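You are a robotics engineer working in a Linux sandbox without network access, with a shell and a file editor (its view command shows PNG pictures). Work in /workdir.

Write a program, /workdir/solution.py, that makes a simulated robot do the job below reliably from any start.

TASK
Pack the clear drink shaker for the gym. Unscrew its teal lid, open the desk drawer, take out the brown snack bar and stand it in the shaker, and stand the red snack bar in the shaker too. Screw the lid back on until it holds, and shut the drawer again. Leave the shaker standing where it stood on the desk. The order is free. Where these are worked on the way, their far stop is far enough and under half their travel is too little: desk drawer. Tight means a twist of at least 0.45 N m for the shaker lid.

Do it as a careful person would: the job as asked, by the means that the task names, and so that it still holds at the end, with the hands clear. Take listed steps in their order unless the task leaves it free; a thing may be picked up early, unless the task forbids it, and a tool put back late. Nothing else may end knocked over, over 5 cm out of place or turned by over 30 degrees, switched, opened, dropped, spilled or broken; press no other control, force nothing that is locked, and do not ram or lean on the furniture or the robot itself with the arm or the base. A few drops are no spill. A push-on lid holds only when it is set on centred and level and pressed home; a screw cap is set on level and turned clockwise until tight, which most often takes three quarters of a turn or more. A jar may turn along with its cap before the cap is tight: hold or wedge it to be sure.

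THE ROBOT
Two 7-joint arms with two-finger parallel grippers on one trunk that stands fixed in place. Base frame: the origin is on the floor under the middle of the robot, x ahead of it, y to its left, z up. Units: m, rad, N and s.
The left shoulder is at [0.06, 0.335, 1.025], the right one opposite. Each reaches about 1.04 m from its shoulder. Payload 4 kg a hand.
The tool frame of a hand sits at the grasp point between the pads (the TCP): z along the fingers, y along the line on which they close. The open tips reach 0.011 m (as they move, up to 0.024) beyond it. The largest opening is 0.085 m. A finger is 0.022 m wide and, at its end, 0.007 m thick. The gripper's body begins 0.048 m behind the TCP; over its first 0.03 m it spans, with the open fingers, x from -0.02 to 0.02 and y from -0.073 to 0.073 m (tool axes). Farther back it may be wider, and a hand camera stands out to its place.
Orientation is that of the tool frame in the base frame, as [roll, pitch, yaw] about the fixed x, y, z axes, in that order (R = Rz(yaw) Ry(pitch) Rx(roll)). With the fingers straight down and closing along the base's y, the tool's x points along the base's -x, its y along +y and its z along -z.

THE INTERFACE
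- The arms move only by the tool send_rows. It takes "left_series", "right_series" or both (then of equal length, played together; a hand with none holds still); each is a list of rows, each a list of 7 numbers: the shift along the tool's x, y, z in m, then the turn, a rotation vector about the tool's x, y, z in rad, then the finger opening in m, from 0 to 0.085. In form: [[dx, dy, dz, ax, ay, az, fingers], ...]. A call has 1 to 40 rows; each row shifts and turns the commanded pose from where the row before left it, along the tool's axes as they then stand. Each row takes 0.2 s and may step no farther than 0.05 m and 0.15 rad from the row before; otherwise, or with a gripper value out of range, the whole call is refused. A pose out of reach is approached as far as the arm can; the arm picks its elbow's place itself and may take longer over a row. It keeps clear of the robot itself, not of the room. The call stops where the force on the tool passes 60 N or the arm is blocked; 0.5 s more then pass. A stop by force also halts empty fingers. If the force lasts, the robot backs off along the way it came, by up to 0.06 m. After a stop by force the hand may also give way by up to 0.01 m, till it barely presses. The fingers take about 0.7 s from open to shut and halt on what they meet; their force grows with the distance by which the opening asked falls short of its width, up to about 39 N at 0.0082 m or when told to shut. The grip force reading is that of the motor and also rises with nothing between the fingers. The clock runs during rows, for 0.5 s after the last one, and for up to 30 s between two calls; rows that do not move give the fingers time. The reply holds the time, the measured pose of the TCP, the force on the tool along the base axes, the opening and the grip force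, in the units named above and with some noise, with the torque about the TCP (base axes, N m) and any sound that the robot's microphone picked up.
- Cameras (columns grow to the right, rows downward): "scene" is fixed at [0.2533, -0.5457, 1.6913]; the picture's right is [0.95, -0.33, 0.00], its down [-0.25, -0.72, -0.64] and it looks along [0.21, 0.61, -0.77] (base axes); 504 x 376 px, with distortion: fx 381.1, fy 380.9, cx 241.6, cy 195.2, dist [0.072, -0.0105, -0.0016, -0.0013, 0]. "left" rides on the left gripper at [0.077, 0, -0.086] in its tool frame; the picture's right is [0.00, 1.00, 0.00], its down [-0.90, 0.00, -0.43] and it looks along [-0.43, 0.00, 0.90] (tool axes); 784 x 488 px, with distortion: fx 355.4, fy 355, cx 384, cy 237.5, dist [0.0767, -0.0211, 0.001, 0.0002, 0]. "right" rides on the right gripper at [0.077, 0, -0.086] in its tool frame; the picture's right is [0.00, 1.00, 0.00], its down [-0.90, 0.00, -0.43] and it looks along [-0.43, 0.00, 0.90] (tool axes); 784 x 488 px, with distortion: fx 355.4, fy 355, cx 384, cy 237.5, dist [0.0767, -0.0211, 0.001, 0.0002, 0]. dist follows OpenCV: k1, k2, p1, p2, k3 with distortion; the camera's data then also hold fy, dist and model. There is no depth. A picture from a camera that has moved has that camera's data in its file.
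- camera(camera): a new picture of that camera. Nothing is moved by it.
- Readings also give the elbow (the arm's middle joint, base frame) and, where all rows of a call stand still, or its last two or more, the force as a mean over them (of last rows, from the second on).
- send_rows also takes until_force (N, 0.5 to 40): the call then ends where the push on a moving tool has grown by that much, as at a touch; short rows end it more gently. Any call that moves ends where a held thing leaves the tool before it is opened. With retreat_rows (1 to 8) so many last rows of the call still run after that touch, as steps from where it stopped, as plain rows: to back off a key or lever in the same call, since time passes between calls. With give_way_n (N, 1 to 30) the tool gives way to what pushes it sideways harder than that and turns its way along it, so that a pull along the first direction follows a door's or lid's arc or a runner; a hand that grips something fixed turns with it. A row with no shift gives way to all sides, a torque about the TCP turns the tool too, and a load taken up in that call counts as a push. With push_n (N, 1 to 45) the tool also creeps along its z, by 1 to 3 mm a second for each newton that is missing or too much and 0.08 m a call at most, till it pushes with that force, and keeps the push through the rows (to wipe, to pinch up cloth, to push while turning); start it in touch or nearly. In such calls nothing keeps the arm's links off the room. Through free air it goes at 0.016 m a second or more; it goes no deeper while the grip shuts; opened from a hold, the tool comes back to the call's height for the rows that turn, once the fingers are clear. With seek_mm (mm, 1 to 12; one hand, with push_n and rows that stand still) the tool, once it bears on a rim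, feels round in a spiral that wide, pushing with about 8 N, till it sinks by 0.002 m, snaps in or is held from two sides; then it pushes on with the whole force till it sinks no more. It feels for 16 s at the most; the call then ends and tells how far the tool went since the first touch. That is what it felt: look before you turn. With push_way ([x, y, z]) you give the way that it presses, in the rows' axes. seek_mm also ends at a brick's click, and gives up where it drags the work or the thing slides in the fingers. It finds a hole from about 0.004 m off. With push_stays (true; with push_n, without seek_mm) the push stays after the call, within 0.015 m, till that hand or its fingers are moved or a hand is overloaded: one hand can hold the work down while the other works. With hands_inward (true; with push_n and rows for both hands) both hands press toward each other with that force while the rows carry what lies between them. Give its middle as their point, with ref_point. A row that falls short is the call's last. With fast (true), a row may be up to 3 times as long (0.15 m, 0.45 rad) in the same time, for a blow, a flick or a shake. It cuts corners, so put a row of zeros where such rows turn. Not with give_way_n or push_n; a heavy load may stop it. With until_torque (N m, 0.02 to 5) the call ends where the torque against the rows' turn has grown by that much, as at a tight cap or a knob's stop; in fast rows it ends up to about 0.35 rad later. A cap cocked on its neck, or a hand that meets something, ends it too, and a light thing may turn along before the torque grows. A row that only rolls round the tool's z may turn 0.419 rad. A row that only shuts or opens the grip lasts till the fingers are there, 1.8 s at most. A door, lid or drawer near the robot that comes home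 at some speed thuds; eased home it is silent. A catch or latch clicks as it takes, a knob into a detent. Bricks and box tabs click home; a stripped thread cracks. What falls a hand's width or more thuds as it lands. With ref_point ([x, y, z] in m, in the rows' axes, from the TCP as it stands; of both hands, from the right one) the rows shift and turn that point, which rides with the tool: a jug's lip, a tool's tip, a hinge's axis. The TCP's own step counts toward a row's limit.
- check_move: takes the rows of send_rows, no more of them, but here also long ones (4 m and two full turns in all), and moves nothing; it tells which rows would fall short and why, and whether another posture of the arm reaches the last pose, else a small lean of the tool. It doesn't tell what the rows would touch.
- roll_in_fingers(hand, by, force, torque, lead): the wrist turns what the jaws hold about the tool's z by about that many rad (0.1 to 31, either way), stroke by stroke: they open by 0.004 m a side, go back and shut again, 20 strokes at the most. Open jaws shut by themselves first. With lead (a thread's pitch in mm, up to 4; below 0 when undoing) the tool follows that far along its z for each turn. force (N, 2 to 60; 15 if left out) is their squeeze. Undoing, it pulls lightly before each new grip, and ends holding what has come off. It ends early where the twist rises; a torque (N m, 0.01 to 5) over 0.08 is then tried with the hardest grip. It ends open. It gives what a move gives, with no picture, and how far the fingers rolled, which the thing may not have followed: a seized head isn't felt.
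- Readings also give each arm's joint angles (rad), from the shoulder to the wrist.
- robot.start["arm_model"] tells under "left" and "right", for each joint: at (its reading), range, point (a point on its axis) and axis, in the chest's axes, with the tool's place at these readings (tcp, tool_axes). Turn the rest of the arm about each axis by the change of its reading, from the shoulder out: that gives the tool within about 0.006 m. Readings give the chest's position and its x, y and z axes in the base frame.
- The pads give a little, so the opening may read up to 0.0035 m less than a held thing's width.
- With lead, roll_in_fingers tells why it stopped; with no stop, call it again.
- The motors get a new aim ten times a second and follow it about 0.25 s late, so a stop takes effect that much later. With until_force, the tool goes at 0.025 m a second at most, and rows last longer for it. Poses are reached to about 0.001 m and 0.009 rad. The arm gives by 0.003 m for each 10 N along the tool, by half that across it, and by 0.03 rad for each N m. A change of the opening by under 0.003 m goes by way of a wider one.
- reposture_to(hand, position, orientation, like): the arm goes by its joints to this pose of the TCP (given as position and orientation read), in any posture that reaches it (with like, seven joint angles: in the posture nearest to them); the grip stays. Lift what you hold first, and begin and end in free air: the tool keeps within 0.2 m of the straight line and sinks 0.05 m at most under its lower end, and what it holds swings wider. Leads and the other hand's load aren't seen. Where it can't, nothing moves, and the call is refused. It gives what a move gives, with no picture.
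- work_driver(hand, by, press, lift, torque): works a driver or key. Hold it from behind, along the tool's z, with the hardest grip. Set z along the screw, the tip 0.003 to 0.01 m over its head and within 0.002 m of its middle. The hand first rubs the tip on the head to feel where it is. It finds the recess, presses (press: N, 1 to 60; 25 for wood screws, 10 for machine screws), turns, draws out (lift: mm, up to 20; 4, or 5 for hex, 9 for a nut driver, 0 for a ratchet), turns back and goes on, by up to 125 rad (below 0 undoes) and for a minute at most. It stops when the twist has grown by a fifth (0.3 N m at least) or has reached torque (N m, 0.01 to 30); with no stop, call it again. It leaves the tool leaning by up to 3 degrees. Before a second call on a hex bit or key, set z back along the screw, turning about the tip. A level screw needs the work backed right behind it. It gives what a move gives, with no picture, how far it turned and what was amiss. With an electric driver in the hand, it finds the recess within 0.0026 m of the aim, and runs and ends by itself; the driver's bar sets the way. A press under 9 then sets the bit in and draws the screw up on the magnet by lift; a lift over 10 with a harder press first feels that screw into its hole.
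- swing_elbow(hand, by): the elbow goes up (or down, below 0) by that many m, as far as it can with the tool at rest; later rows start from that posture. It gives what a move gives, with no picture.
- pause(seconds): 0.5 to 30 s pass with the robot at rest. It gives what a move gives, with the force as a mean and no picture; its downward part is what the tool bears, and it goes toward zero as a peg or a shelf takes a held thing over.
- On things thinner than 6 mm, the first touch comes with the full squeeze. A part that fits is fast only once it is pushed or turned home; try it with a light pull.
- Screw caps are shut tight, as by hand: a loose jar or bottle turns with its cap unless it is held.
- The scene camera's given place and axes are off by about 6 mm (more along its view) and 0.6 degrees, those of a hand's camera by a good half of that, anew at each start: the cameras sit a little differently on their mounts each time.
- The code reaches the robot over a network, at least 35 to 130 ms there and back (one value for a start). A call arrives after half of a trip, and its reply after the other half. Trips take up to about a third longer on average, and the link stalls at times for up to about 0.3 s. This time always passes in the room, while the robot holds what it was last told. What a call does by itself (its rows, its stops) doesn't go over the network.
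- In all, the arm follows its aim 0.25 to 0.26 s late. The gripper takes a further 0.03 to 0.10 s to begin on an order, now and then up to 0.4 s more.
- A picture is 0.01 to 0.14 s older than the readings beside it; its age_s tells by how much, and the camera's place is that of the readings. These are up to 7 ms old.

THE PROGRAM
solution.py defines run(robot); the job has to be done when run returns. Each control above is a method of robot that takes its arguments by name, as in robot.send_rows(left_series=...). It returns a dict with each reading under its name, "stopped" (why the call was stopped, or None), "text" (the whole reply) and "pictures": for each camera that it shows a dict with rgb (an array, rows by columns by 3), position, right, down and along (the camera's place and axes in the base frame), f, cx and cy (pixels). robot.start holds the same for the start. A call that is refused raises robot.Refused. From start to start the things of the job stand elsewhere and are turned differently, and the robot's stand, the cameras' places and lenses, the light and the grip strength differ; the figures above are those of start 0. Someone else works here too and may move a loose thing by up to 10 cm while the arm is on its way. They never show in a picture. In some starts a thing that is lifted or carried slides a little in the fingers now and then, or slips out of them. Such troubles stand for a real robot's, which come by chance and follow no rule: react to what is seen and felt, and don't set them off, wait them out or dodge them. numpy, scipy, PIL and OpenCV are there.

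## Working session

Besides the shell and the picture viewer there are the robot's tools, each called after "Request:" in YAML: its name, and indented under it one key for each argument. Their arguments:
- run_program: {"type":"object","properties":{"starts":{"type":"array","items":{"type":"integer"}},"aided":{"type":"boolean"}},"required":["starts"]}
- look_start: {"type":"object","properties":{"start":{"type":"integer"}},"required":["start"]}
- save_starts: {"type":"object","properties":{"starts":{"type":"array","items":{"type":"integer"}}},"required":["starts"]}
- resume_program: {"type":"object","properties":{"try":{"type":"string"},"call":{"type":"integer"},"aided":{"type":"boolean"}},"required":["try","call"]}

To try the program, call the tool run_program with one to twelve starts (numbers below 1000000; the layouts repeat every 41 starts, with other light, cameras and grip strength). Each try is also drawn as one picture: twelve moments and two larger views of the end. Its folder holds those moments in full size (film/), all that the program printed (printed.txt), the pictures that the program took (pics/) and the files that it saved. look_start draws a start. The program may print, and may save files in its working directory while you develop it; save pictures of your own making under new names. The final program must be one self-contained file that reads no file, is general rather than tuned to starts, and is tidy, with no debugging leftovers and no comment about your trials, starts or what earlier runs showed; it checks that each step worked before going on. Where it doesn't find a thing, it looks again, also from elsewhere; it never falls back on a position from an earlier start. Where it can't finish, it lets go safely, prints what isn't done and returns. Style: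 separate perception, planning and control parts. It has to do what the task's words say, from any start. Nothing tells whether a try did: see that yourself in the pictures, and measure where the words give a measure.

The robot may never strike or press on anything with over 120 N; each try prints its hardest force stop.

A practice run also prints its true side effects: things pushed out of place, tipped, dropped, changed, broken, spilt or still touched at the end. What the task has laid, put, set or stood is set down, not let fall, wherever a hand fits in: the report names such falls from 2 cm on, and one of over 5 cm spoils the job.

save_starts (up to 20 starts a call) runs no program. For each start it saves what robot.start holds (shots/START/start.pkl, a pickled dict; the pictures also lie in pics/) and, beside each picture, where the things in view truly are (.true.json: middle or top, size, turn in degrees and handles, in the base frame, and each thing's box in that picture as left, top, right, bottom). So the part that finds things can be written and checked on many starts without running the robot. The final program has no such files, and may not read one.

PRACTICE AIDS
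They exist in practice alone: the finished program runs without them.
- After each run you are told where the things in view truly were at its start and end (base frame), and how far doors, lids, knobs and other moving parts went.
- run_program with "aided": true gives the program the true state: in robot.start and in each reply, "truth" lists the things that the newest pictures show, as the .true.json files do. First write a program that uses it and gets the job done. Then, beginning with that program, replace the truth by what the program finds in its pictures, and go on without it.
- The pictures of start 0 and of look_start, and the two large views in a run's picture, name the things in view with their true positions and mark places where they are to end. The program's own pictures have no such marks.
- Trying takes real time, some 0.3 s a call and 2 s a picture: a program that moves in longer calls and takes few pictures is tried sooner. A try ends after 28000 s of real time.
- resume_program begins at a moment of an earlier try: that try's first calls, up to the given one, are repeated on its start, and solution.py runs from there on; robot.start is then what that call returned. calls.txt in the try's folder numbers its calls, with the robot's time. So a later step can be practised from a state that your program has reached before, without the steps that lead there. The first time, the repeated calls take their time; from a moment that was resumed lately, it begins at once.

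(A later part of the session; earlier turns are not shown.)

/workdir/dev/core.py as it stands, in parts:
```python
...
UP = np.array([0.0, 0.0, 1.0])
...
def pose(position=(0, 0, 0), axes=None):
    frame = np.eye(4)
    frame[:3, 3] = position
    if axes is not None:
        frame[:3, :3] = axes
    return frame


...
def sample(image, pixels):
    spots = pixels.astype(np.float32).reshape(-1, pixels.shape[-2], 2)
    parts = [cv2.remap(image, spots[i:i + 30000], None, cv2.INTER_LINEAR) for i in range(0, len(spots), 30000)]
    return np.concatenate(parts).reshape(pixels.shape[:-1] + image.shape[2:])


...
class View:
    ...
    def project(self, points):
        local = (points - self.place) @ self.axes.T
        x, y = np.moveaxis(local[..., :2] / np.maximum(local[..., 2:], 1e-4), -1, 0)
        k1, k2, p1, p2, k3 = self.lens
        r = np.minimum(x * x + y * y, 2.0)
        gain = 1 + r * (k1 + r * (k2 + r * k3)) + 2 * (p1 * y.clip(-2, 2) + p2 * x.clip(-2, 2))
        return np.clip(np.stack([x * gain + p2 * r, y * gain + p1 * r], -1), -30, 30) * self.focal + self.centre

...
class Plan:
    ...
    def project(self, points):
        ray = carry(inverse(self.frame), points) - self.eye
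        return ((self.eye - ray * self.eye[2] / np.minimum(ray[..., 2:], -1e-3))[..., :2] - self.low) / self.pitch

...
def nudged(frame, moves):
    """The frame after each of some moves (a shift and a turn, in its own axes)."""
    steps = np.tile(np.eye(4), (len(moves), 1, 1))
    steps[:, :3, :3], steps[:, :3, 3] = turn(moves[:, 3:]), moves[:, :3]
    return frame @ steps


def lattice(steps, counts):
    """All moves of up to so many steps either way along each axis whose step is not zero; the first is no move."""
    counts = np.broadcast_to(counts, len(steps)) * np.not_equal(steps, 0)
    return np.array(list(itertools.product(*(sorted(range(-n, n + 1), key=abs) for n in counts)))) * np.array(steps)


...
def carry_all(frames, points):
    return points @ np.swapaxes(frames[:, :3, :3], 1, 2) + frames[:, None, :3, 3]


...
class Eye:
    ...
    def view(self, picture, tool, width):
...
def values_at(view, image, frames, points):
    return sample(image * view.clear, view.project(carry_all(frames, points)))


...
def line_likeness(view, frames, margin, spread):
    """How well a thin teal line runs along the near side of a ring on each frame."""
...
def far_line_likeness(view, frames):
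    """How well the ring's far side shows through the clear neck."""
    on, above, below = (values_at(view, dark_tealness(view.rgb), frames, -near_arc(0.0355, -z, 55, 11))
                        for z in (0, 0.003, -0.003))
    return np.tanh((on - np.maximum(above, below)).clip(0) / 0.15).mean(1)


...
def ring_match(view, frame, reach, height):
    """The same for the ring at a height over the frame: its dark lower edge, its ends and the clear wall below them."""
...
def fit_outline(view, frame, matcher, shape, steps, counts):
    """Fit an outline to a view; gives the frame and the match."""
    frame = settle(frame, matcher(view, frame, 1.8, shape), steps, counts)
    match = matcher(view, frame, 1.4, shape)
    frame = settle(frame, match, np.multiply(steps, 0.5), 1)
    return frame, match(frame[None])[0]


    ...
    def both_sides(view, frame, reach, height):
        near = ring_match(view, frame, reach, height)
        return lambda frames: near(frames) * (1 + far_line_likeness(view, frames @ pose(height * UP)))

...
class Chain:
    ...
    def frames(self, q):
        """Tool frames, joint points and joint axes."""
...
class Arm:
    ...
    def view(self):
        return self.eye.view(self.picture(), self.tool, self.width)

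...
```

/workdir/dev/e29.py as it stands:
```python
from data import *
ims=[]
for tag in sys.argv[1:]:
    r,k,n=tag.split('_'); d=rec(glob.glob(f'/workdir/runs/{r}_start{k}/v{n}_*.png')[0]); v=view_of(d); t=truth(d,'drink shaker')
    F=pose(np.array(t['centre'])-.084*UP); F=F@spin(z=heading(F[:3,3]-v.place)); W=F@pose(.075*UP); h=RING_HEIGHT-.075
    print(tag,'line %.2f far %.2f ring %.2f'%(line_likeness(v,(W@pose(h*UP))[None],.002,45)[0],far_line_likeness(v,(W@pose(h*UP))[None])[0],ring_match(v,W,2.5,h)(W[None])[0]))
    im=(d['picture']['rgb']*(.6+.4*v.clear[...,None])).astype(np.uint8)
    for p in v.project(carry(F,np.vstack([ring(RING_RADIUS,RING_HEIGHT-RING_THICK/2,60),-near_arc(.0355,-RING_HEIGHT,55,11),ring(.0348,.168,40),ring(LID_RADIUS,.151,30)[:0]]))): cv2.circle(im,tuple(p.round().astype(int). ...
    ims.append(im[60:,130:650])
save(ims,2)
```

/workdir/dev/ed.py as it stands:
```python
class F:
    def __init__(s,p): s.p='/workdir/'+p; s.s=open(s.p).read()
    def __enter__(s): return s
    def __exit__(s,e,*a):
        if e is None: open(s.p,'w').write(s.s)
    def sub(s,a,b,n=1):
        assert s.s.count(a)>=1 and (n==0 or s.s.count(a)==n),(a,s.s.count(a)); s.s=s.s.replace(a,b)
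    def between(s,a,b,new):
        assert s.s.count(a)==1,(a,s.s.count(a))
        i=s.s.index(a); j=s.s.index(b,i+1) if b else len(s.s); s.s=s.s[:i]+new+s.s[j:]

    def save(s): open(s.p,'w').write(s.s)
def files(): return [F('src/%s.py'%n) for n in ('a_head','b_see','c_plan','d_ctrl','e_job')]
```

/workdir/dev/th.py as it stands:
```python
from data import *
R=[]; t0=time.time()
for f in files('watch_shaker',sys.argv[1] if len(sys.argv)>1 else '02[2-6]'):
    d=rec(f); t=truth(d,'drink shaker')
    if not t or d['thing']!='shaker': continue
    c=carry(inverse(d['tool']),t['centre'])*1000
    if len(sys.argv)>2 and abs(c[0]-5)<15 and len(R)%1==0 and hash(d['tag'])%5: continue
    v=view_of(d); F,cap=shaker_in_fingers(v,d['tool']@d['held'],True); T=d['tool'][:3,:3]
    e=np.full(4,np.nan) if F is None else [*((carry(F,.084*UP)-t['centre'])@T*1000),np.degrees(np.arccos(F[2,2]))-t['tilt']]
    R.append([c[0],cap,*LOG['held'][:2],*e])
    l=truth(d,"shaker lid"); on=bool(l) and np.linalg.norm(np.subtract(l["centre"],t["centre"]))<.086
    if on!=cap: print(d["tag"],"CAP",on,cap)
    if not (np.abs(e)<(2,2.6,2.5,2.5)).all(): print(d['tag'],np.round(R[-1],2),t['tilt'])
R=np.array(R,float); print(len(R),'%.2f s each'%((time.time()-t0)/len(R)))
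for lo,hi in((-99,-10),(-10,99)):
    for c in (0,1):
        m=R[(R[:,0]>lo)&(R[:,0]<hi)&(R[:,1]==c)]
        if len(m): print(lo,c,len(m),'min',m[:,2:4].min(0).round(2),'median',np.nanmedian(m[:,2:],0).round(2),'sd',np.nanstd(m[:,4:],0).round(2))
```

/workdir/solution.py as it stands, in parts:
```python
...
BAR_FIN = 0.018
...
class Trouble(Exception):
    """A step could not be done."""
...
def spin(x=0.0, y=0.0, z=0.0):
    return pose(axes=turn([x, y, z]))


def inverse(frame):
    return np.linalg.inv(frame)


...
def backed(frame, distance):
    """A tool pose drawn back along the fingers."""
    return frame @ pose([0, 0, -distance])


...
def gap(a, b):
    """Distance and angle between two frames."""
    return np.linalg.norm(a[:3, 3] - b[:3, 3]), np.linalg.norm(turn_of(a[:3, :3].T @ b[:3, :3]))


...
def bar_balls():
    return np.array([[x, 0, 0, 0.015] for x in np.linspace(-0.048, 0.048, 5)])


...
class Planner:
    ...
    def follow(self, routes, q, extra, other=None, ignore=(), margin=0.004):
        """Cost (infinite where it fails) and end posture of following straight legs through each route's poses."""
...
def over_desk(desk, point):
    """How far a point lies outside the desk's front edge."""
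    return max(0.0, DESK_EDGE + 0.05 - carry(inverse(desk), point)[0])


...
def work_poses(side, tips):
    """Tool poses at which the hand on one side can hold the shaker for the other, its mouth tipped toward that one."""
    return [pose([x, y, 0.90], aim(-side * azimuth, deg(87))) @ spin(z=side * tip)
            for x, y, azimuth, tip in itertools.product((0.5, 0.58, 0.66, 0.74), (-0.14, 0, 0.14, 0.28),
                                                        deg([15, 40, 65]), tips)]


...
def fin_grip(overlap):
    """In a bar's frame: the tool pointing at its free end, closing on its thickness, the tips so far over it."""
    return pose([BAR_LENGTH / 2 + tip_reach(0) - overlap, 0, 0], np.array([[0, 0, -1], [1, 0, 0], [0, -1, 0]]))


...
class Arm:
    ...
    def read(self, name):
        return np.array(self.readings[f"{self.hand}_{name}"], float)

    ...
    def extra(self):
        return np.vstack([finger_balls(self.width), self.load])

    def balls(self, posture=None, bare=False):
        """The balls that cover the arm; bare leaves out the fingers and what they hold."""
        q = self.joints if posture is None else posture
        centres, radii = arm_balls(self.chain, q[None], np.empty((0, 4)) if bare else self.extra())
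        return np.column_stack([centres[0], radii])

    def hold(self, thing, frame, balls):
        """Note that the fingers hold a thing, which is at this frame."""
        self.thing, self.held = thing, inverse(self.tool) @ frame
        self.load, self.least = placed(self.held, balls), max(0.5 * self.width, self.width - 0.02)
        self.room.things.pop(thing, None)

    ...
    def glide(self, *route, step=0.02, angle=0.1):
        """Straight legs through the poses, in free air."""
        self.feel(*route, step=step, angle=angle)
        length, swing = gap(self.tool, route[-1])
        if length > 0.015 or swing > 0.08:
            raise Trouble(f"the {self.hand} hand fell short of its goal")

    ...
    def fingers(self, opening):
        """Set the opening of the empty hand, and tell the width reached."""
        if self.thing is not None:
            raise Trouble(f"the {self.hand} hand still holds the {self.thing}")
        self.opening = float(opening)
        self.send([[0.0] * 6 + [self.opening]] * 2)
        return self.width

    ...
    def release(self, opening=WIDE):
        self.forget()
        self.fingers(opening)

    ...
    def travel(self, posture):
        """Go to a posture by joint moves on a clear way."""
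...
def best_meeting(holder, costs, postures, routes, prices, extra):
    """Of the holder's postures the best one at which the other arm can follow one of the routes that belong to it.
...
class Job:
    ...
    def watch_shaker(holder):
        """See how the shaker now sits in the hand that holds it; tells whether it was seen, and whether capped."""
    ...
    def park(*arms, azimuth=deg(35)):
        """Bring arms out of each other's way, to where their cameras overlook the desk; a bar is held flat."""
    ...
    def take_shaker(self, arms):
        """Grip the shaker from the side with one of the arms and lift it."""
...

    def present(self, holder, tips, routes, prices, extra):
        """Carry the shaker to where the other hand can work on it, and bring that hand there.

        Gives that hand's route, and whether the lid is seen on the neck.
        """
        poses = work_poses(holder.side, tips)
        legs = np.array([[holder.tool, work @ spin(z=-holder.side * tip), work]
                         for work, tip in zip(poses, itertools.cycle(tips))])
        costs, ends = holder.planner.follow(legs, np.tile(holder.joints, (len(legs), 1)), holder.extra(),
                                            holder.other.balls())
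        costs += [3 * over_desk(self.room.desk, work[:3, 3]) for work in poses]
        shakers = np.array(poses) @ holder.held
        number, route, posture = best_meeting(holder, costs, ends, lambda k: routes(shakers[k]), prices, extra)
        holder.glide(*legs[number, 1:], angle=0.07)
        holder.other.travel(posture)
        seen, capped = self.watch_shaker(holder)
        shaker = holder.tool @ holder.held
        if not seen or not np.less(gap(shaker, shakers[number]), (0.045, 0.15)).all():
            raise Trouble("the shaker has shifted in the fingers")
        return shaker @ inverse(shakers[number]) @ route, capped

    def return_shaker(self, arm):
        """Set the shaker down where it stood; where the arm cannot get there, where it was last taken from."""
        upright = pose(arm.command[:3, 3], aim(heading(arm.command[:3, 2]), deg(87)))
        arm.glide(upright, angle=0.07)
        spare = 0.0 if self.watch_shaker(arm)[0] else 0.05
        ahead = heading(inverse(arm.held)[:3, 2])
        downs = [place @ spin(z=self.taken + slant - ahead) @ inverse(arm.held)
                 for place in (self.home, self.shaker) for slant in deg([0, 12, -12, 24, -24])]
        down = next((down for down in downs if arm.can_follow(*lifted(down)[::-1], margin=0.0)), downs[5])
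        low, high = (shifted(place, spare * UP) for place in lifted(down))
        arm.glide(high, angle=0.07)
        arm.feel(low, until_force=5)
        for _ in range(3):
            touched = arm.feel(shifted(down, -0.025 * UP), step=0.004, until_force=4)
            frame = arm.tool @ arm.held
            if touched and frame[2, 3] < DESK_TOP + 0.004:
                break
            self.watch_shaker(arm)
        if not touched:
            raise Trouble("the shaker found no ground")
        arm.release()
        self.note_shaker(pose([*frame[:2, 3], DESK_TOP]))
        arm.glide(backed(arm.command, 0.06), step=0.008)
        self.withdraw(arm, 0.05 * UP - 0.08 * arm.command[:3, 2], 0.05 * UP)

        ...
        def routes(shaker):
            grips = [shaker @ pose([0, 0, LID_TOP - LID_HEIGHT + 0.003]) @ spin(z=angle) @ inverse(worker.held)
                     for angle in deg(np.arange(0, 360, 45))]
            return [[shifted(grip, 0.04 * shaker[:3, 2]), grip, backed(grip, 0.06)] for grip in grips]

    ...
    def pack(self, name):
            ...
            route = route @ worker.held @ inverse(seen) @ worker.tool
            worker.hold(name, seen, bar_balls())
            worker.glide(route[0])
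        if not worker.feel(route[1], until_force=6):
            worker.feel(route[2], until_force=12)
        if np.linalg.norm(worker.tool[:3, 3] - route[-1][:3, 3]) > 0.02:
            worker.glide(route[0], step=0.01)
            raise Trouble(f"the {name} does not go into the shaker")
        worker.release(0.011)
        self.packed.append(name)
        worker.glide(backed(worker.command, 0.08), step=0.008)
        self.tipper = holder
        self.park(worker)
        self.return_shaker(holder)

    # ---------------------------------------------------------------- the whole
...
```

View /workdir/pics/m.png

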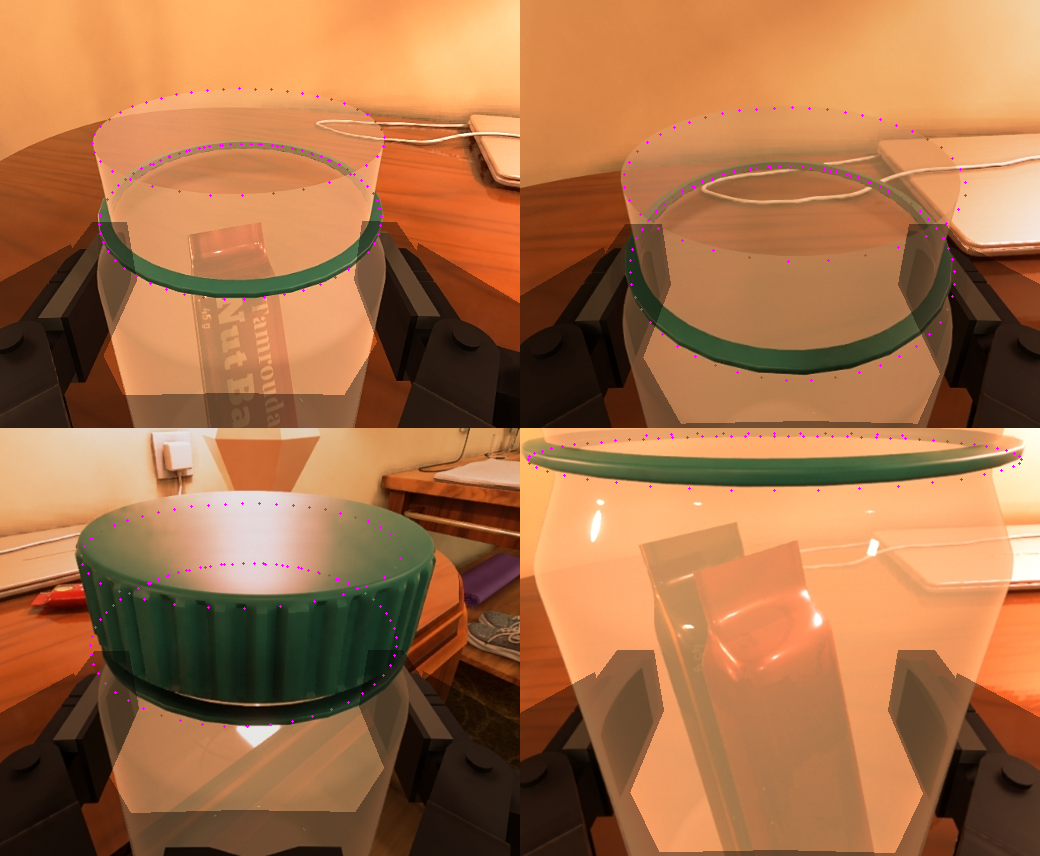

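```bash
cd /workdir/dev && python - <<'E'
from ed import *
a,b,c,d,e=files()
b.between('    steps = np.array([0.0007, 0.0007, 0.0004, 0, 0.01 * held, 0])','    bands = ','''    moves = (lattice((0.002, 0.001, 0.0005, 0, 0.02, 0), (3, 3, 80, 0, 8, 0)) if held
             else lattice((0.0007, 0.0007, 0.0004, 0, 0, 0), (24, 9, 8, 0, 0, 0)))
    trials = nudged(waist @ facing @ pose(-0.02 * held * UP), moves)
    line = line_likeness(view, trials @ pose(height * UP), 0.002, 45)
    likely = trials[line >= 0.6 * line.max()]
    shown = line[line >= 0.6 * line.max()] * (1 + far_line_likeness(view, likely @ pose(height * UP)))
    likely = likely[np.argsort(-shown)[:4000]]
    waist = likely[both_sides(view, likely[0], 2.5, height)(likely).argmax()]
    waist, match = fit_outline(view, waist, both_sides, height, (0.0004, 0.0004, 0.0002, 0, 0.005 * held, 0),
                               (4, 2, 3, 0, 3, 0))
''')
b.save()
E
cd .. && ./build && cd dev && python th.py | cut -c1-90
```

```text
023_45_095_r [ 7.35  0.    1.    0.44 -6.46 -2.34 11.17  8.17] 0
023_83_1647_ CAP True False
024_23_061_l [-28.68   1.     0.66   0.29  -6.66   2.33  -2.83   4.62] 1
024_23_073_l [-29.38   1.     0.86   0.38   3.11   2.13   3.87   1.7 ] 1
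024_23_076_l [-23.1    1.     0.95   0.46   2.55   1.32   3.98  -0.03] 2
024_23_079_l [-23.4    1.     0.95   0.44   6.69   1.1    8.28   7.83] 0
024_23_082_l [-22.93   1.     0.96   0.44   6.42   1.21   8.95   7.09] 1
024_26_312_l CAP True False
026_26_448_l CAP True False
026_26_613_l [ 7.54  1.    1.    0.76 -2.11  1.62 -1.39  2.35] 0
026_28_317_l [ 3.78  1.    1.    0.57 -4.09 -0.47 -3.66  0.4 ] 3
026_33_095_l [-40.02   0.     0.96   0.52  -0.82  -0.14   4.87   2.21] 0
026_33_097_l [-40.03   0.     0.91   0.57  -0.5   -0.97   3.62   1.33] 0
201 2.38 s each
-99 0 9 min [0.9  0.52] median [ 1.    0.62  0.3  -0.11 -0.12  0.27] sd [0.58 0.46 1.97 0.
-99 1 6 min [0.66 0.29] median [0.9  0.41 2.83 1.73 3.93 3.16] sd [4.54 0.59 4.46 3.06]
-10 0 122 min [0.99 0.44] median [ 1.    1.26  0.34 -0.21  0.1   0.14] sd [0.81 1.04 1.09 
-10 1 64 min [0.91 0.57] median [ 1.    0.94 -0.13  0.09 -0.3   0.59] sd [0.91 1.04 0.92 0
```

```bash
cd /workdir/dev && python - <<'E'
from ed import *
a,b,c,d,e=files()
b.between('    def both_sides(view, frame, reach, height):','    waist, height = guess','''    def both_sides(view, frame, reach, height):
        near = ring_match(view, frame, reach, height)
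        return lambda frames: (near(frames) * (1 + far_line_likeness(view, frames @ pose(height * UP)))
                               * (frames[:, :3, 2] @ guess[:3, 2]) ** 30)

''')
b.save()
E
cd .. && ./build && cd dev && python th.py | cut -c1-110; python e29.py 023_45_095 026_28_317
```

```text
023_83_1647_ CAP True False
024_23_061_l [-28.68   1.     0.66   0.27  -5.28   2.15  -1.5    3.01] 1
024_23_073_l [-29.38   1.     0.86   0.37   3.13   2.13   3.82   1.67] 1
024_23_076_l [-23.1    1.     0.95   0.45   2.58   1.32   4.02   0.01] 2
024_23_079_l [-23.4    1.     0.95   0.47   2.37   1.36   1.67   1.57] 0
024_26_312_l CAP True False
026_26_448_l CAP True False
026_26_613_l [ 7.54  1.    1.    0.74 -2.11  1.62 -1.39  2.35] 0
026_30_344_r [-35.19   0.     1.     0.53   0.47   0.73  -2.53   1.67] 0
026_33_095_l [-40.02   0.     0.96   0.46  -1.13  -0.16   5.64   2.6 ] 0
026_33_097_l [-40.03   0.     0.91   0.46  -0.69  -0.54   5.46   2.47] 0
201 2.61 s each
-99 0 9 min [0.9  0.46] median [ 1.    0.59  0.39 -0.11 -0.39  0.23] sd [0.67 0.43 2.8  1.23]
-99 1 6 min [0.66 0.27] median [0.9  0.41 1.81 1.85 1.51 0.89] sd [2.85 0.42 2.12 1.14]
-10 0 122 min [0.99 0.42] median [ 1.    1.25  0.35 -0.2   0.15  0.14] sd [0.52 1.01 0.44 0.43]
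-10 1 64 min [0.91 0.59] median [ 1.    0.93 -0.08  0.09 -0.21  0.57] sd [0.73 1.05 0.77 0.82]
023_45_095 line 0.84 far 0.67 ring 0.03
026_28_317 line 0.51 far 0.04 ring 0.09
```

View /workdir/pics/m.png

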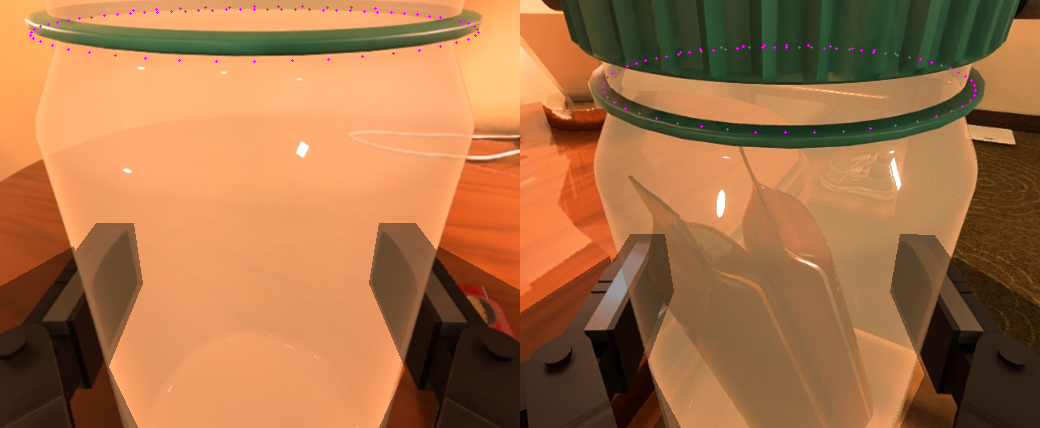

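```bash
cd /workdir/dev && python - <<'E'
from ed import *
a,b,c,d,e=files()
e.between('    def present(self, holder, tips','    def return_shaker','''    def present(self, holder, tips, routes, prices, extra):
        """Carry the shaker to where the other hand can work on it, and bring that hand there.

        Gives that hand's route, and whether the lid is seen on the neck. A shaker that has slid far is gripped anew.
        """
        poses = work_poses(holder.side, tips)
        for _ in range(3):
            legs = np.array([[holder.tool, work @ spin(z=-holder.side * tip), work]
                             for work, tip in zip(poses, itertools.cycle(tips))])
            costs, ends = holder.planner.follow(legs, np.tile(holder.joints, (len(legs), 1)), holder.extra(),
                                                holder.other.balls())
            costs += [3 * over_desk(self.room.desk, work[:3, 3]) for work in poses]
            shakers = np.array(poses) @ holder.held
            number, route, posture = best_meeting(holder, costs, ends, lambda k: routes(shakers[k]), prices, extra)
            holder.glide(*legs[number, 1:], angle=0.07)
            holder.other.travel(posture)
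            seen, capped = self.watch_shaker(holder)
            shaker = holder.tool @ holder.held
            if seen and np.less(gap(shaker, shakers[number]), (0.022, 0.13)).all():
                return shaker @ inverse(shakers[number]) @ route, capped
            self.park(holder.other)
            self.return_shaker(holder)
            self.take_shaker([holder])
        raise Trouble("the shaker keeps shifting in the fingers")

''')
e.sub('''        worker.release(0.011)
        self.packed.append(name)
        worker.glide(backed(worker.command, 0.08), step=0.008)
''','''        worker.release(0.011)
        worker.glide(backed(worker.command, 0.08), step=0.008)
        if worker.fingers(0) > 0.0015:
            worker.hold(name, worker.tool @ inverse(fin_grip(BAR_FIN)), bar_balls())
            raise Trouble(f"the {name} has stayed in the fingers")
        self.packed.append(name)
''')
e.save()
E
cd .. && ./build && cat build && python -c "import ast;ast.parse(open('solution.py').read())"
```

```text
#!/bin/bash
# build [stub] [extra files] : development build of solution.py
cd /workdir
if [ "$1" = final ]; then cat src/a_head.py src/b_see.py src/c_plan.py src/d_ctrl.py src/e_job.py > solution.py; exit; fi
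cat src/a_head.py $(ls src/b_see.py 2>/dev/null) src/c_plan.py src/d_ctrl.py src/e_job.py > dev/core.py
cat dev/core.py dev/hook.py $(for f in "$@"; do echo dev/$f.py; done) > solution.py
python -m py_compile solution.py
```

Request:
run_program:
  starts: [34,35,36,37,38,39,30,33,10,20,16,12]
  aided: true

```text
start 34: the simulator could not run this start; take another

start 35: the simulator could not run this start; take another

start 36: the simulator could not run this start; take another

start 37: the simulator could not run this start; take another

start 38: the simulator could not run this start; take another

start 39: the simulator could not run this start; take another

start 30: the simulator could not run this start; take another

start 33: the simulator could not run this start; take another

start 10: the simulator could not run this start; take another

start 20: the simulator could not run this start; take another

start 16: the simulator could not run this start; take another

start 12: the simulator could not run this start; take another
```

```bash
cd /workdir; ls -t runs | head -3; df -h . /tmp | cat; du -sh runs; free -m; ls -la solution.py
```

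```text
034_start37
034_start10
034_start30
Filesystem      Size  Used Avail Use% Mounted on
/dev/vda        252G  4.2G   77G   6% /
/dev/vda        252G  4.2G   77G   6% /
2.6G	runs
               total        used        free      shared  buff/cache   available
Mem:            3987         360        3336          13         521        3626
Swap:              0           0           0
-rw-r--r-- 1 agent agent 115605 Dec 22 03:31 solution.py
```

```bash
cd /workdir && ls -d runs/034*; ls -la runs/034_start37 | head -20; tail -5 runs/034_start37/log.txt runs/034_start37/printed.txt; for d in runs/034*; do echo $d $(ls $d | wc -l); done; ps aux --sort=-%mem | head -5 | cut -c1-200
```

```text
runs/034_start10
runs/034_start12
runs/034_start16
runs/034_start20
runs/034_start30
runs/034_start33
runs/034_start34
runs/034_start35
runs/034_start36
runs/034_start37
runs/034_start38
runs/034_start39
total 8740
drwxr-xr-x  4 agent agent   4096 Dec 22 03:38 .
drwxr-xr-x 97 agent agent   4096 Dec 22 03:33 ..
drwxr-xr-x  2 agent agent  12288 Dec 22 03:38 .link
-rw-r--r--  1 agent agent   2789 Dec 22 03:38 log.txt
drwxr-xr-x  2 agent agent   4096 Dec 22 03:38 pics
-rw-r--r--  1 agent agent      0 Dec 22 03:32 printed.txt
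-rw-r--r--  1 agent agent 115605 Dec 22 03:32 solution.py
-rw-r--r--  1 agent agent   3249 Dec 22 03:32 v011_left_survey-overview.pkl
-rw-r--r--  1 agent agent 529155 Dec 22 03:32 v011_left_survey-overview.png
-rw-r--r--  1 agent agent   3249 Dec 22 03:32 v012_right_survey-overview.pkl
-rw-r--r--  1 agent agent 518635 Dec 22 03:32 v012_right_survey-overview.png
-rw-r--r--  1 agent agent   3408 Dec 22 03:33 v013_left_desk_views-overview.pkl
-rw-r--r--  1 agent agent 505251 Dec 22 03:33 v013_left_desk_views-overview.png
-rw-r--r--  1 agent agent   3408 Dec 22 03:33 v014_right_desk_views-overview.pkl
-rw-r--r--  1 agent agent 508162 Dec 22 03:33 v014_right_desk_views-overview.png
-rw-r--r--  1 agent agent   3408 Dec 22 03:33 v015_left_desk_views-overview.pkl
-rw-r--r--  1 agent agent 502710 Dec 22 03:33 v015_left_desk_views-overview.png
-rw-r--r--  1 agent agent   3408 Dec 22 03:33 v016_right_desk_views-overview.pkl
-rw-r--r--  1 agent agent 501046 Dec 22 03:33 v016_right_desk_views-overview.png
runs/034_start10 32
runs/034_start12 26
runs/034_start16 34
runs/034_start20 30
runs/034_start30 34
runs/034_start33 34
runs/034_start34 28
runs/034_start35 26
runs/034_start36 34
runs/034_start37 40
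runs/034_start38 26
runs/034_start39 30
USER       PID %CPU %MEM    VSZ   RSS TTY      STAT START   TIME COMMAND
root         1  0.3  0.3  63284 12308 ?        S<Ll Dec21   2:04 /process_api --firecracker-init --addr 0.0.0.0:2024 --max-ws-buffer-size 32768 --block-local-connections --log-vsock-port 5002 --contro
agent      438  0.0  0.1   6044  4996 ?        Ss   Dec21   0:02 bash /dev/fd/3
agent     9543  0.0  0.1   7112  4216 ?        R    03:38   0:00 ps aux --sort=-%memtail: option used in invalid context -- 5
```

```bash
cd /workdir && for d in runs/034*; do echo $d $(stat -c %y $d/log.txt | cut -c12-19) $(tail -n 1 $d/log.txt | cut -c1-130); done; uptime
```

```text
runs/034_start10 03:38:02 106 see find_bar take_bar/close_in (-1.8 0.5 0.5) -2 deg [3.04 1.92]
runs/034_start12 03:37:54 91 l let_go/return_shaker (831.1 164.0 857.2) F [ 1.1 -0.4 0.9] Mz -0.00 w 79.2 row 7 (left): F
runs/034_start16 03:37:57 134 held r red bar (-0.4 0.8 0.8) tilt 20 pack/hand_over F [ 0.4 -0.1 -0.6] [0.1 0.4 0.3]
runs/034_start20 03:37:57 101 see shaker_in_fingers return_shaker/watch_shaker (-1.0 -1.2 -0.2) [0.99 1.05] False
runs/034_start30 03:38:02 111 see find_bar take_bar/close_in (-2.1 -0.6 0.5) 1 deg [2.31 1.54]
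runs/034_start33 03:37:54 120 held r red bar (-1.1 0.3 -1.0) tilt 0 take_bar/lift_bar F [ 0.8 -0.2 -0.3] [ 0.6 -0.5 0.1]
runs/034_start34 03:37:59 104 r let_go/put_down (790.3 -402.3 801.3) F [-0.6 0.3 0.3] Mz 0.02 w 75.3 row 15 (right): F
runs/034_start35 03:37:53 94 l let_go/return_shaker (904.9 236.5 855.7) F [-0.8 0.9 -0.1] Mz -0.00 w 80.8 row 8 (left): F
runs/034_start36 03:37:50 121 held l red bar (0.3 -0.6 -0.2) tilt 1 take_bar/lift_bar F [ 0.1 -1.2 -1.1] [-0.3 -0.1 -0.5]
runs/034_start37 03:38:05 129 see find_bar take_bar/close_in (-2.8 0.4 0.5) 0 deg [3.12 1.83]
runs/034_start38 03:38:00 98 SLID l lid (-3.1 -0.1 -2.9) tilt 34 let_go/put_down F [-0.2 1. 0. ] [ 0.3 -0.4 0.3]
runs/034_start39 03:37:58 109 see find_bar take_bar/locate_bar (-11.5 7.0 0.5) -4 deg [2.48 1.36]
 03:38:37 up 10:30,  0 users,  load average: 0.82, 1.62, 1.37
```

```bash
cd /workdir/dev && python - <<'E'
from ed import *
a,b,c,d,e=files()
b.sub('''    return np.array(list(itertools.product(*(sorted(range(-n, n + 1), key=abs) for n in counts)))) * np.array(steps)
''','''    grids = np.meshgrid(*(sorted(range(-n, n + 1), key=abs) for n in counts), indexing="ij")
    return np.column_stack([grid.ravel() for grid in grids]) * np.array(steps)
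''')
b.sub('''    return sample(image * view.clear, view.project(carry_all(frames, points)))
''','''    shown = image * view.clear
    return np.vstack([sample(shown, view.project(carry_all(frames[i:i + 4000], points)))
                      for i in range(0, len(frames), 4000)])
''')
b.save()
E
cd .. && ./build && cd dev && python mem.py; rm -rf ../runs/034_* ../runs/00* ../runs/01[0-7]_*
```

```text
base 77
view 90
held 161 2.498608707
```

Request:
run_program:
  starts: [34,35,36,37,38,39]
  aided: true

```text
start 34: the program ran to its end; ended at 843 s after 396 calls; force stops 0; side effects: none; picture: runs/035_start34/film.png
truly, at the start (base frame, m): drink shaker middle [0.839, 0.205, 0.864], turned 7.0 degrees; desk drawer middle [0.895, -0.041, 0.661], slid to 0.0 (shut 0.0, open 0.3); snack bar middle [0.839, -0.065, 0.79], turned 14.0 degrees
truly, at the end (base frame, m): drink shaker middle [0.841, 0.202, 0.864], turned 6.0 degrees; desk drawer middle [0.895, -0.041, 0.661], slid to 0.0 (shut 0.0, open 0.3); snack bar middle [0.825, 0.191, 0.847], turned -80.0 degrees; snack bar middle [0.836, 0.213, 0.846], turned -74.0 degrees
truly, parts that move: desk drawer slides from 0 (shut) to 300 (open) mm: 0 at the start, 0 to 300 on the way, 0 at the end; desk lamp switch slides from 0 (shut) to 4 (open) mm: -0 at the start, -0 to -0 on the way, -0 at the end; laptop lid turns from 0 (shut) to 125 (open) degrees: -0 at the start, -0 to -0 on the way, -0 at the end

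start 35: the program ran to its end; ended at 936 s after 455 calls; force stops 0; side effects: none; picture: runs/035_start35/film.png
truly, at the start (base frame, m): drink shaker middle [0.906, 0.24, 0.864], turned 91.0 degrees; desk drawer middle [0.895, 0.109, 0.661], slid to 0.0 (shut 0.0, open 0.3); snack bar middle [0.826, 0.045, 0.79], turned 131.0 degrees
truly, at the end (base frame, m): drink shaker middle [0.912, 0.235, 0.864], turned 82.0 degrees; desk drawer middle [0.895, 0.109, 0.661], slid to 0.0 (shut 0.0, open 0.3); snack bar middle [0.916, 0.247, 0.845], turned 76.0 degrees; snack bar middle [0.909, 0.226, 0.844], turned -102.0 degrees
truly, parts that move: desk drawer slides from 0 (shut) to 300 (open) mm: 0 at the start, 0 to 300 on the way, 0 at the end; laptop lid turns from 0 (shut) to 125 (open) degrees: -0 at the start, -0 to -0 on the way, -0 at the end; desk lamp switch slides from 0 (shut) to 4 (open) mm: -0 at the start, -0 to -0 on the way, -0 at the end

start 36: the program ran to its end; ended at 855 s after 388 calls; force stops 0; side effects: none; picture: runs/035_start36/film.png
truly, at the start (base frame, m): drink shaker middle [0.829, 0.152, 0.864], turned 12.0 degrees; desk drawer middle [0.895, 0.109, 0.661], slid to 0.0 (shut 0.0, open 0.3); snack bar middle [0.848, -0.003, 0.79], turned 133.0 degrees
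truly, at the end (base frame, m): drink shaker middle [0.831, 0.15, 0.864], turned 13.0 degrees; desk drawer middle [0.895, 0.109, 0.661], slid to 0.0 (shut 0.0, open 0.3); snack bar middle [0.85, 0.145, 0.846], turned 40.0 degrees; snack bar middle [0.829, 0.132, 0.846], turned -109.0 degrees
truly, parts that move: desk drawer slides from 0 (shut) to 300 (open) mm: 0 at the start, 0 to 300 on the way, 0 at the end; laptop lid turns from 0 (shut) to 125 (open) degrees: -0 at the start, -0 to -0 on the way, -0 at the end; desk lamp switch slides from 0 (shut) to 4 (open) mm: -0 at the start, -0 to -0 on the way, -0 at the end

start 37: the program ran to its end; ended at 776 s after 369 calls; force stops 0; side effects: none; picture: runs/035_start37/film.png
truly, at the start (base frame, m): drink shaker middle [0.738, 0.185, 0.864], turned -31.0 degrees; desk drawer middle [0.732, 0.25, 0.661], slid to 0.0 (shut 0.0, open 0.3); snack bar middle [0.839, 0.268, 0.79], turned -45.0 degrees; shaker lid middle [0.738, 0.185, 0.941], turned -31.0 degrees
truly, at the end (base frame, m): drink shaker middle [0.738, 0.183, 0.864], turned -34.0 degrees; desk drawer middle [0.732, 0.25, 0.661], slid to 0.0 (shut 0.0, open 0.3); snack bar middle [0.753, 0.191, 0.846], turned -90.0 degrees; snack bar middle [0.74, 0.171, 0.845], turned 89.0 degrees
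truly, parts that move: desk drawer slides from 0 (shut) to 300 (open) mm: 0 at the start, 0 to 300 on the way, 0 at the end; laptop lid turns from 0 (shut) to 125 (open) degrees: -0 at the start, -0 to -0 on the way, -0 at the end

start 38: the program ran to its end; ended at 908 s after 439 calls; force stops 0; side effects: none; picture: runs/035_start38/film.png
truly, at the start (base frame, m): drink shaker middle [0.677, 0.218, 0.864], turned 153.0 degrees; desk drawer middle [0.745, 0.109, 0.661], slid to 0.0 (shut 0.0, open 0.3); snack bar middle [0.825, 0.13, 0.79], turned 53.0 degrees; shaker lid middle [0.677, 0.218, 0.941], turned 153.0 degrees
truly, at the end (base frame, m): drink shaker middle [0.678, 0.213, 0.864], turned 151.0 degrees; desk drawer middle [0.745, 0.109, 0.661], slid to 0.0 (shut 0.0, open 0.3); snack bar middle [0.681, 0.201, 0.845], turned -74.0 degrees; snack bar middle [0.675, 0.222, 0.843], turned -71.0 degrees; shaker lid middle [0.678, 0.213, 0.942], turned 167.0 degrees
truly, parts that move: desk drawer slides from 0 (shut) to 300 (open) mm: 0 at the start, 0 to 300 on the way, 0 at the end; laptop lid turns from 0 (shut) to 125 (open) degrees: -0 at the start, -0 to -0 on the way, -0 at the end

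start 39: the program ran to its end; ended at 811 s after 380 calls; force stops 0; side effects: none; picture: runs/035_start39/film.png
truly, at the start (base frame, m): drink shaker middle [0.895, 0.181, 0.864], turned -92.0 degrees; desk drawer middle [0.895, -0.041, 0.661], slid to 0.0 (shut 0.0, open 0.3); snack bar middle [0.91, -0.097, 0.79], turned 53.0 degrees
truly, at the end (base frame, m): drink shaker middle [0.898, 0.177, 0.864], turned -91.0 degrees; desk drawer middle [0.895, -0.041, 0.661], slid to 0.0 (shut 0.0, open 0.3); snack bar middle [0.905, 0.168, 0.844], turned 122.0 degrees; snack bar middle [0.894, 0.186, 0.844], turned -61.0 degrees
truly, parts that move: desk drawer slides from 0 (shut) to 300 (open) mm: 0 at the start, 0 to 300 on the way, 0 at the end; desk lamp switch slides from 0 (shut) to 4 (open) mm: -0 at the start, -0 to -0 on the way, -0 at the end; laptop lid turns from 0 (shut) to 125 (open) degrees: -0 at the start, -0 to -0 on the way, -0 at the end
```

```bash
cd /workdir; dev/sm 035 150 | grep -v '!! from' | uniq | head -70; grep -h -E 'STROKE' runs/035*/log.txt | tr '\n' ' '; grep -c HOVER runs/035*/log.txt
```

```text
## 035_start34
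60    SLID l shaker (-4.7 -0.5 -0.3) tilt 2 uncap/present F [ 0.2  0.5 -0.9] [ 0.5 -0.6 -1.1]
121 !! take_bar/lift_bar the red bar left the right hand | 
Trouble: the red bar left the right hand.
122    MOVED snack bar (-10.0 -3.0 -1.0) since 120 r send_rows let_go hand at 0.05
226    SLID r brown bar (-1.0 0.4 4.5) tilt 10 lift_bar/withdraw F [ 0.2  0.7 -0.5] [ 0.9 -0.2  0.3]
235    SLID r brown bar (-1.8 0.6 0.5) tilt 19 pack/hand_over F [-0.9 -2.1  1. ] [ 1.1  1.5 -0.3]
All done.
## 035_start35
117   see find_bar take_bar/close_in (-15.5 0.3 0.5) -0 deg ERR [2.08 1.28] 
119   see find_bar take_bar/close_in (-17.8 0.7 0.5) 2 deg ERR [2.04 1.41] 
205   see find_bar take_bar/close_in (-7.5 -3.9 0.5) 3 deg ERR [2.4  1.63] 
207   see find_bar take_bar/close_in (-11.2 -3.7 0.5) 4 deg ERR [2.37 1.7 ] 
213    SLID r brown bar (-4.2 -0.2 12.8) tilt 10 lift_bar/withdraw F [-0.2  0.4 -1.4] [ 0.2  0.  -0.3]
214    SLID r brown bar (3.1 -0.3 17.5) tilt 22 lift_bar/withdraw F [ 0.4 -0.7 -0.9] [-0.3  0.9 -0.3]
225    SLID r brown bar (5.3 0.5 18.9) tilt 6 pack/hand_over F [-0.1  0.8 -1.3] [-0.1  0.3 -0.2]
230    SLID r brown bar (8.7 0.5 19.4) tilt 10 pack/hand_over F [-0.9  0.5 -1.1] [0.1 0.2 0.5]
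231    SLID r brown bar (11.1 0.5 20.8) tilt 14 pack/hand_over F [-0.3  0.  -0.6] [-0.8  1.2  0.6]
237    SLID r brown bar (16.7 0.2 20.7) tilt 22 pack/hand_over F [-0.9 -1.3 -1.6] [-0.4  1.2  0.5]
240    SLID r brown bar (20.0 0.2 21.2) tilt 26 pack/hand_over F [-0.2 -1.4 -1.4] [0.4 1.4 0.8]
243    SLID r brown bar (27.2 0.8 20.7) tilt 36 pack/hand_over F [-0.1 -1.1 -0.7] [1.2 1.1 0.1]
246    SLID r brown bar (34.8 0.0 19.5) tilt 46 pack/hand_over F [-0.6 -3.  -1.6] [ 0.4  1.8 -0.1]
249    SLID r brown bar (43.5 -0.5 14.9) tilt 60 pack/hand_over F [ 0.3 -2.6 -1.3] [1.4 3.7 0. ]
Trouble: the left hand did not get hold of the brown bar.
253 !! let_go/put_down the brown bar left the right hand | stopped (right hand): the held thing left the tool; the commanded pose is now the measured 
Trouble: the brown bar left the right hand.
280 !! hand_over/meet reposture_to was refused: it found no way there; nothing moved | 
376 !! put_lid_on/present reposture_to was refused: it found no way there; nothing moved | 
All done.
## 035_start36
117    MOVED snack bar (4.0 2.0 0.0) since 116 l send_rows pack/take_bar hand at 0.03
204   see find_bar take_bar/close_in (-9.2 0.9 0.5) -0 deg ERR [2.41 1.8 ] 
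206   see find_bar take_bar/close_in (-9.7 0.8 0.5) 0 deg ERR [2.45 1.67] 
All done.
## 035_start37
143    SLID r red bar (0.7 1.1 4.6) tilt 145 pack F [ 0.4  0.2 -0.7] [-0.3  0.4 -0.8]
160    SLID r red bar (0.3 2.0 8.5) tilt 145 pack/present F [-0.6  1.2 -0.5] [ 0.8  0.5 -1.6]
All done.
## 035_start38
59    SLID r shaker (-5.6 0.0 1.9) tilt 2 uncap/present F [-0.2 -0.3 -0.1] [ 0.4  0.4 -0.6]
85    SLID r shaker (-3.8 0.5 0.1) tilt 1 let_go/return_shaker F [-0.1 -0.3 -1.4] [ 0.   0.9 -0.5]
154    SLID l red bar (1.1 -1.1 2.7) tilt 32 pack/present F [ 0.1  0.2 -0.8] [-0.2  0.2 -0.7]
200   see find_bar take_bar/close_in (-12.5 -11.1 0.5) -15 deg ERR [2.31 1.88] 
245    SLID l brown bar (1.2 -0.9 4.8) tilt 4 lift_bar/withdraw F [-0.3 -0.4  0.8] [0.  0.9 0.5]
258    SLID l brown bar (3.7 -0.3 2.9) tilt 20 pack/hand_over F [ 0.   0.9 -0.8] [0.6 0.1 0. ]
294    SLID l brown bar (2.0 1.5 2.5) tilt 145 pack F [ 1.  -0.6  0. ] [ 1.2 -0.3 -0.5]
359    SLID r shaker (-4.6 -0.4 1.0) tilt 1 put_lid_on/present F [-0.3 -0.1 -2.1] [ 0.5  0.4 -0.1]
All done.
## 035_start39
113   see find_bar take_bar/close_in (-6.3 2.1 0.5) 0 deg ERR [2.77 1.8 ] 
193   see find_bar take_bar/close_in (-7.8 4.7 0.5) 4 deg ERR [2.45 1.38] 
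197   see find_bar take_bar/close_in (-6.2 8.0 0.5) 8 deg ERR [2.41 1.36] 
199   see find_bar take_bar/close_in (-6.5 -0.5 0.5) -3 deg ERR [2.3  1.52] 
201   see find_bar take_bar/close_in (-4.3 7.1 0.5) 7 deg ERR [2.4  1.35] 
All done.
   STROKE 2.30 False    STROKE 2.17 True    STROKE 2.30 False    STROKE 2.14 True    STROKE 2.30 False    STROKE 2.13 True    STROKE 2.31 False    STROKE 2.14 True    STROKE 2.30 False    STROKE 2.12 True    STROKE 2.30 False    STROKE 2.14 True runs/035_start34/log.txt:1
runs/035_start35/log.txt:1
runs/035_start36/log.txt:1
runs/035_start37/log.txt:1
runs/035_start38/log.txt:1
runs/035_start39/log.txt:1
```

Request:
run_program:
  starts: [30,33,10,20,16,12]
  aided: true

```text
start 30: the program ran to its end; ended at 879 s after 424 calls; force stops 0; side effects: none; picture: runs/036_start30/film.png
truly, at the start (base frame, m): drink shaker middle [0.86, 0.235, 0.864], turned -152.0 degrees; desk drawer middle [0.803, 0.25, 0.661], slid to 0.0 (shut 0.0, open 0.3); snack bar middle [0.856, 0.414, 0.79], turned 144.0 degrees
truly, at the end (base frame, m): drink shaker middle [0.861, 0.229, 0.864], turned -140.0 degrees; desk drawer middle [0.803, 0.25, 0.661], slid to -0.0 (shut 0.0, open 0.3); snack bar middle [0.843, 0.228, 0.847], turned -74.0 degrees; snack bar middle [0.86, 0.211, 0.846], turned -82.0 degrees
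truly, parts that move: desk drawer slides from 0 (shut) to 300 (open) mm: 0 at the start, 0 to 300 on the way, -0 at the end; laptop lid turns from 0 (shut) to 125 (open) degrees: -0 at the start, -0 to -0 on the way, -0 at the end

start 33: the program ran to its end; ended at 1103 s after 525 calls; force stops 0; side effects: none; picture: runs/036_start33/film.png
truly, at the start (base frame, m): drink shaker middle [0.986, 0.243, 0.864], turned -141.0 degrees; desk drawer middle [0.895, 0.059, 0.661], slid to 0.0 (shut 0.0, open 0.3); snack bar middle [0.922, -0.11, 0.79], turned 158.0 degrees
truly, at the end (base frame, m): drink shaker middle [0.988, 0.238, 0.864], turned -141.0 degrees; desk drawer middle [0.895, 0.059, 0.661], slid to -0.0 (shut 0.0, open 0.3); snack bar middle [1.002, 0.245, 0.846], turned -93.0 degrees; snack bar middle [0.986, 0.228, 0.844], turned 66.0 degrees
truly, parts that move: desk drawer slides from 0 (shut) to 300 (open) mm: 0 at the start, 0 to 300 on the way, -0 at the end; laptop lid turns from 0 (shut) to 125 (open) degrees: -0 at the start, -0 to -0 on the way, -0 at the end; desk lamp switch slides from 0 (shut) to 4 (open) mm: -0 at the start, -0 to -0 on the way, -0 at the end

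start 10: the program ran to its end; ended at 1183 s after 535 calls; force stops 0; side effects: none; picture: runs/036_start10/film.png
truly, at the start (base frame, m): drink shaker middle [0.694, 0.39, 0.864], turned -121.0 degrees; desk drawer middle [0.662, 0.25, 0.661], slid to 0.0 (shut 0.0, open 0.3); snack bar middle [0.841, 0.192, 0.79], turned -15.0 degrees
truly, at the end (base frame, m): drink shaker middle [0.696, 0.395, 0.864], turned -115.0 degrees; desk drawer middle [0.662, 0.25, 0.661], slid to 0.0 (shut 0.0, open 0.3); snack bar middle [0.703, 0.405, 0.843], turned 58.0 degrees; snack bar middle [0.689, 0.387, 0.843], turned 56.0 degrees; shaker lid middle [0.696, 0.395, 0.942], turned -117.0 degrees
truly, parts that move: desk drawer slides from 0 (shut) to 300 (open) mm: 0 at the start, 0 to 223.8 on the way, 0 at the end; laptop lid turns from 0 (shut) to 125 (open) degrees: -0 at the start, -0 to -0 on the way, -0 at the end

start 20: the program ran to its end; ended at 935 s after 433 calls; force stops 0; side effects: none; picture: runs/036_start20/film.png
truly, at the start (base frame, m): drink shaker middle [0.506, 0.764, 0.864], turned 84.0 degrees; desk drawer middle [0.591, 0.603, 0.661], slid to 0.0 (shut 0.0, open 0.3); snack bar middle [0.7, 0.697, 0.79], turned 133.0 degrees
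truly, at the end (base frame, m): drink shaker middle [0.512, 0.763, 0.864], turned 82.0 degrees; desk drawer middle [0.591, 0.603, 0.661], slid to 0.0 (shut 0.0, open 0.3); snack bar middle [0.494, 0.766, 0.846], turned -70.0 degrees; snack bar middle [0.515, 0.752, 0.845], turned -64.0 degrees; shaker lid middle [0.512, 0.763, 0.942], turned 115.0 degrees
truly, parts that move: desk drawer slides from 0 (shut) to 300 (open) mm: 0 at the start, 0 to 245.6 on the way, 0 at the end; laptop lid turns from 0 (shut) to 125 (open) degrees: -0 at the start, -0 to -0 on the way, -0 at the end; desk lamp switch slides from 0 (shut) to 4 (open) mm: -0 at the start, -0 to -0 on the way, -0 at the end

start 16: the program ran to its end; ended at 805 s after 388 calls; force stops 0; side effects: none; picture: runs/036_start16/film.png
truly, at the start (base frame, m): drink shaker middle [0.912, 0.161, 0.864], turned -164.0 degrees; desk drawer middle [0.803, 0.25, 0.661], slid to 0.0 (shut 0.0, open 0.3); snack bar middle [0.822, 0.399, 0.79], turned -162.0 degrees
truly, at the end (base frame, m): drink shaker middle [0.911, 0.154, 0.864], turned -161.0 degrees; desk drawer middle [0.803, 0.25, 0.661], slid to 0.0 (shut 0.0, open 0.3); snack bar middle [0.917, 0.167, 0.844], turned -107.0 degrees; snack bar middle [0.909, 0.146, 0.844], turned -103.0 degrees
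truly, parts that move: desk drawer slides from 0 (shut) to 300 (open) mm: 0 at the start, 0 to 300 on the way, 0 at the end; laptop lid turns from 0 (shut) to 125 (open) degrees: -0 at the start, -0 to -0 on the way, -0 at the end

start 12: the program ran to its end; ended at 921 s after 437 calls; force stops 0; side effects: none; picture: runs/036_start12/film.png
truly, at the start (base frame, m): drink shaker middle [0.832, 0.164, 0.864], turned -39.0 degrees; desk drawer middle [0.845, 0.109, 0.661], slid to 0.0 (shut 0.0, open 0.3); snack bar middle [0.793, -0.144, 0.79], turned -88.0 degrees
truly, at the end (base frame, m): drink shaker middle [0.83, 0.163, 0.864], turned -55.0 degrees; desk drawer middle [0.845, 0.109, 0.661], slid to 0.0 (shut 0.0, open 0.3); snack bar middle [0.839, 0.155, 0.842], turned 129.0 degrees; snack bar middle [0.825, 0.172, 0.843], turned 124.0 degrees
truly, parts that move: desk drawer slides from 0 (shut) to 300 (open) mm: 0 at the start, 0 to 300 on the way, 0 at the end; laptop lid turns from 0 (shut) to 125 (open) degrees: -0 at the start, -0 to -0 on the way, -0 at the end; desk lamp switch slides from 0 (shut) to 4 (open) mm: -0 at the start, -0 to -0 on the way, -0 at the end
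```

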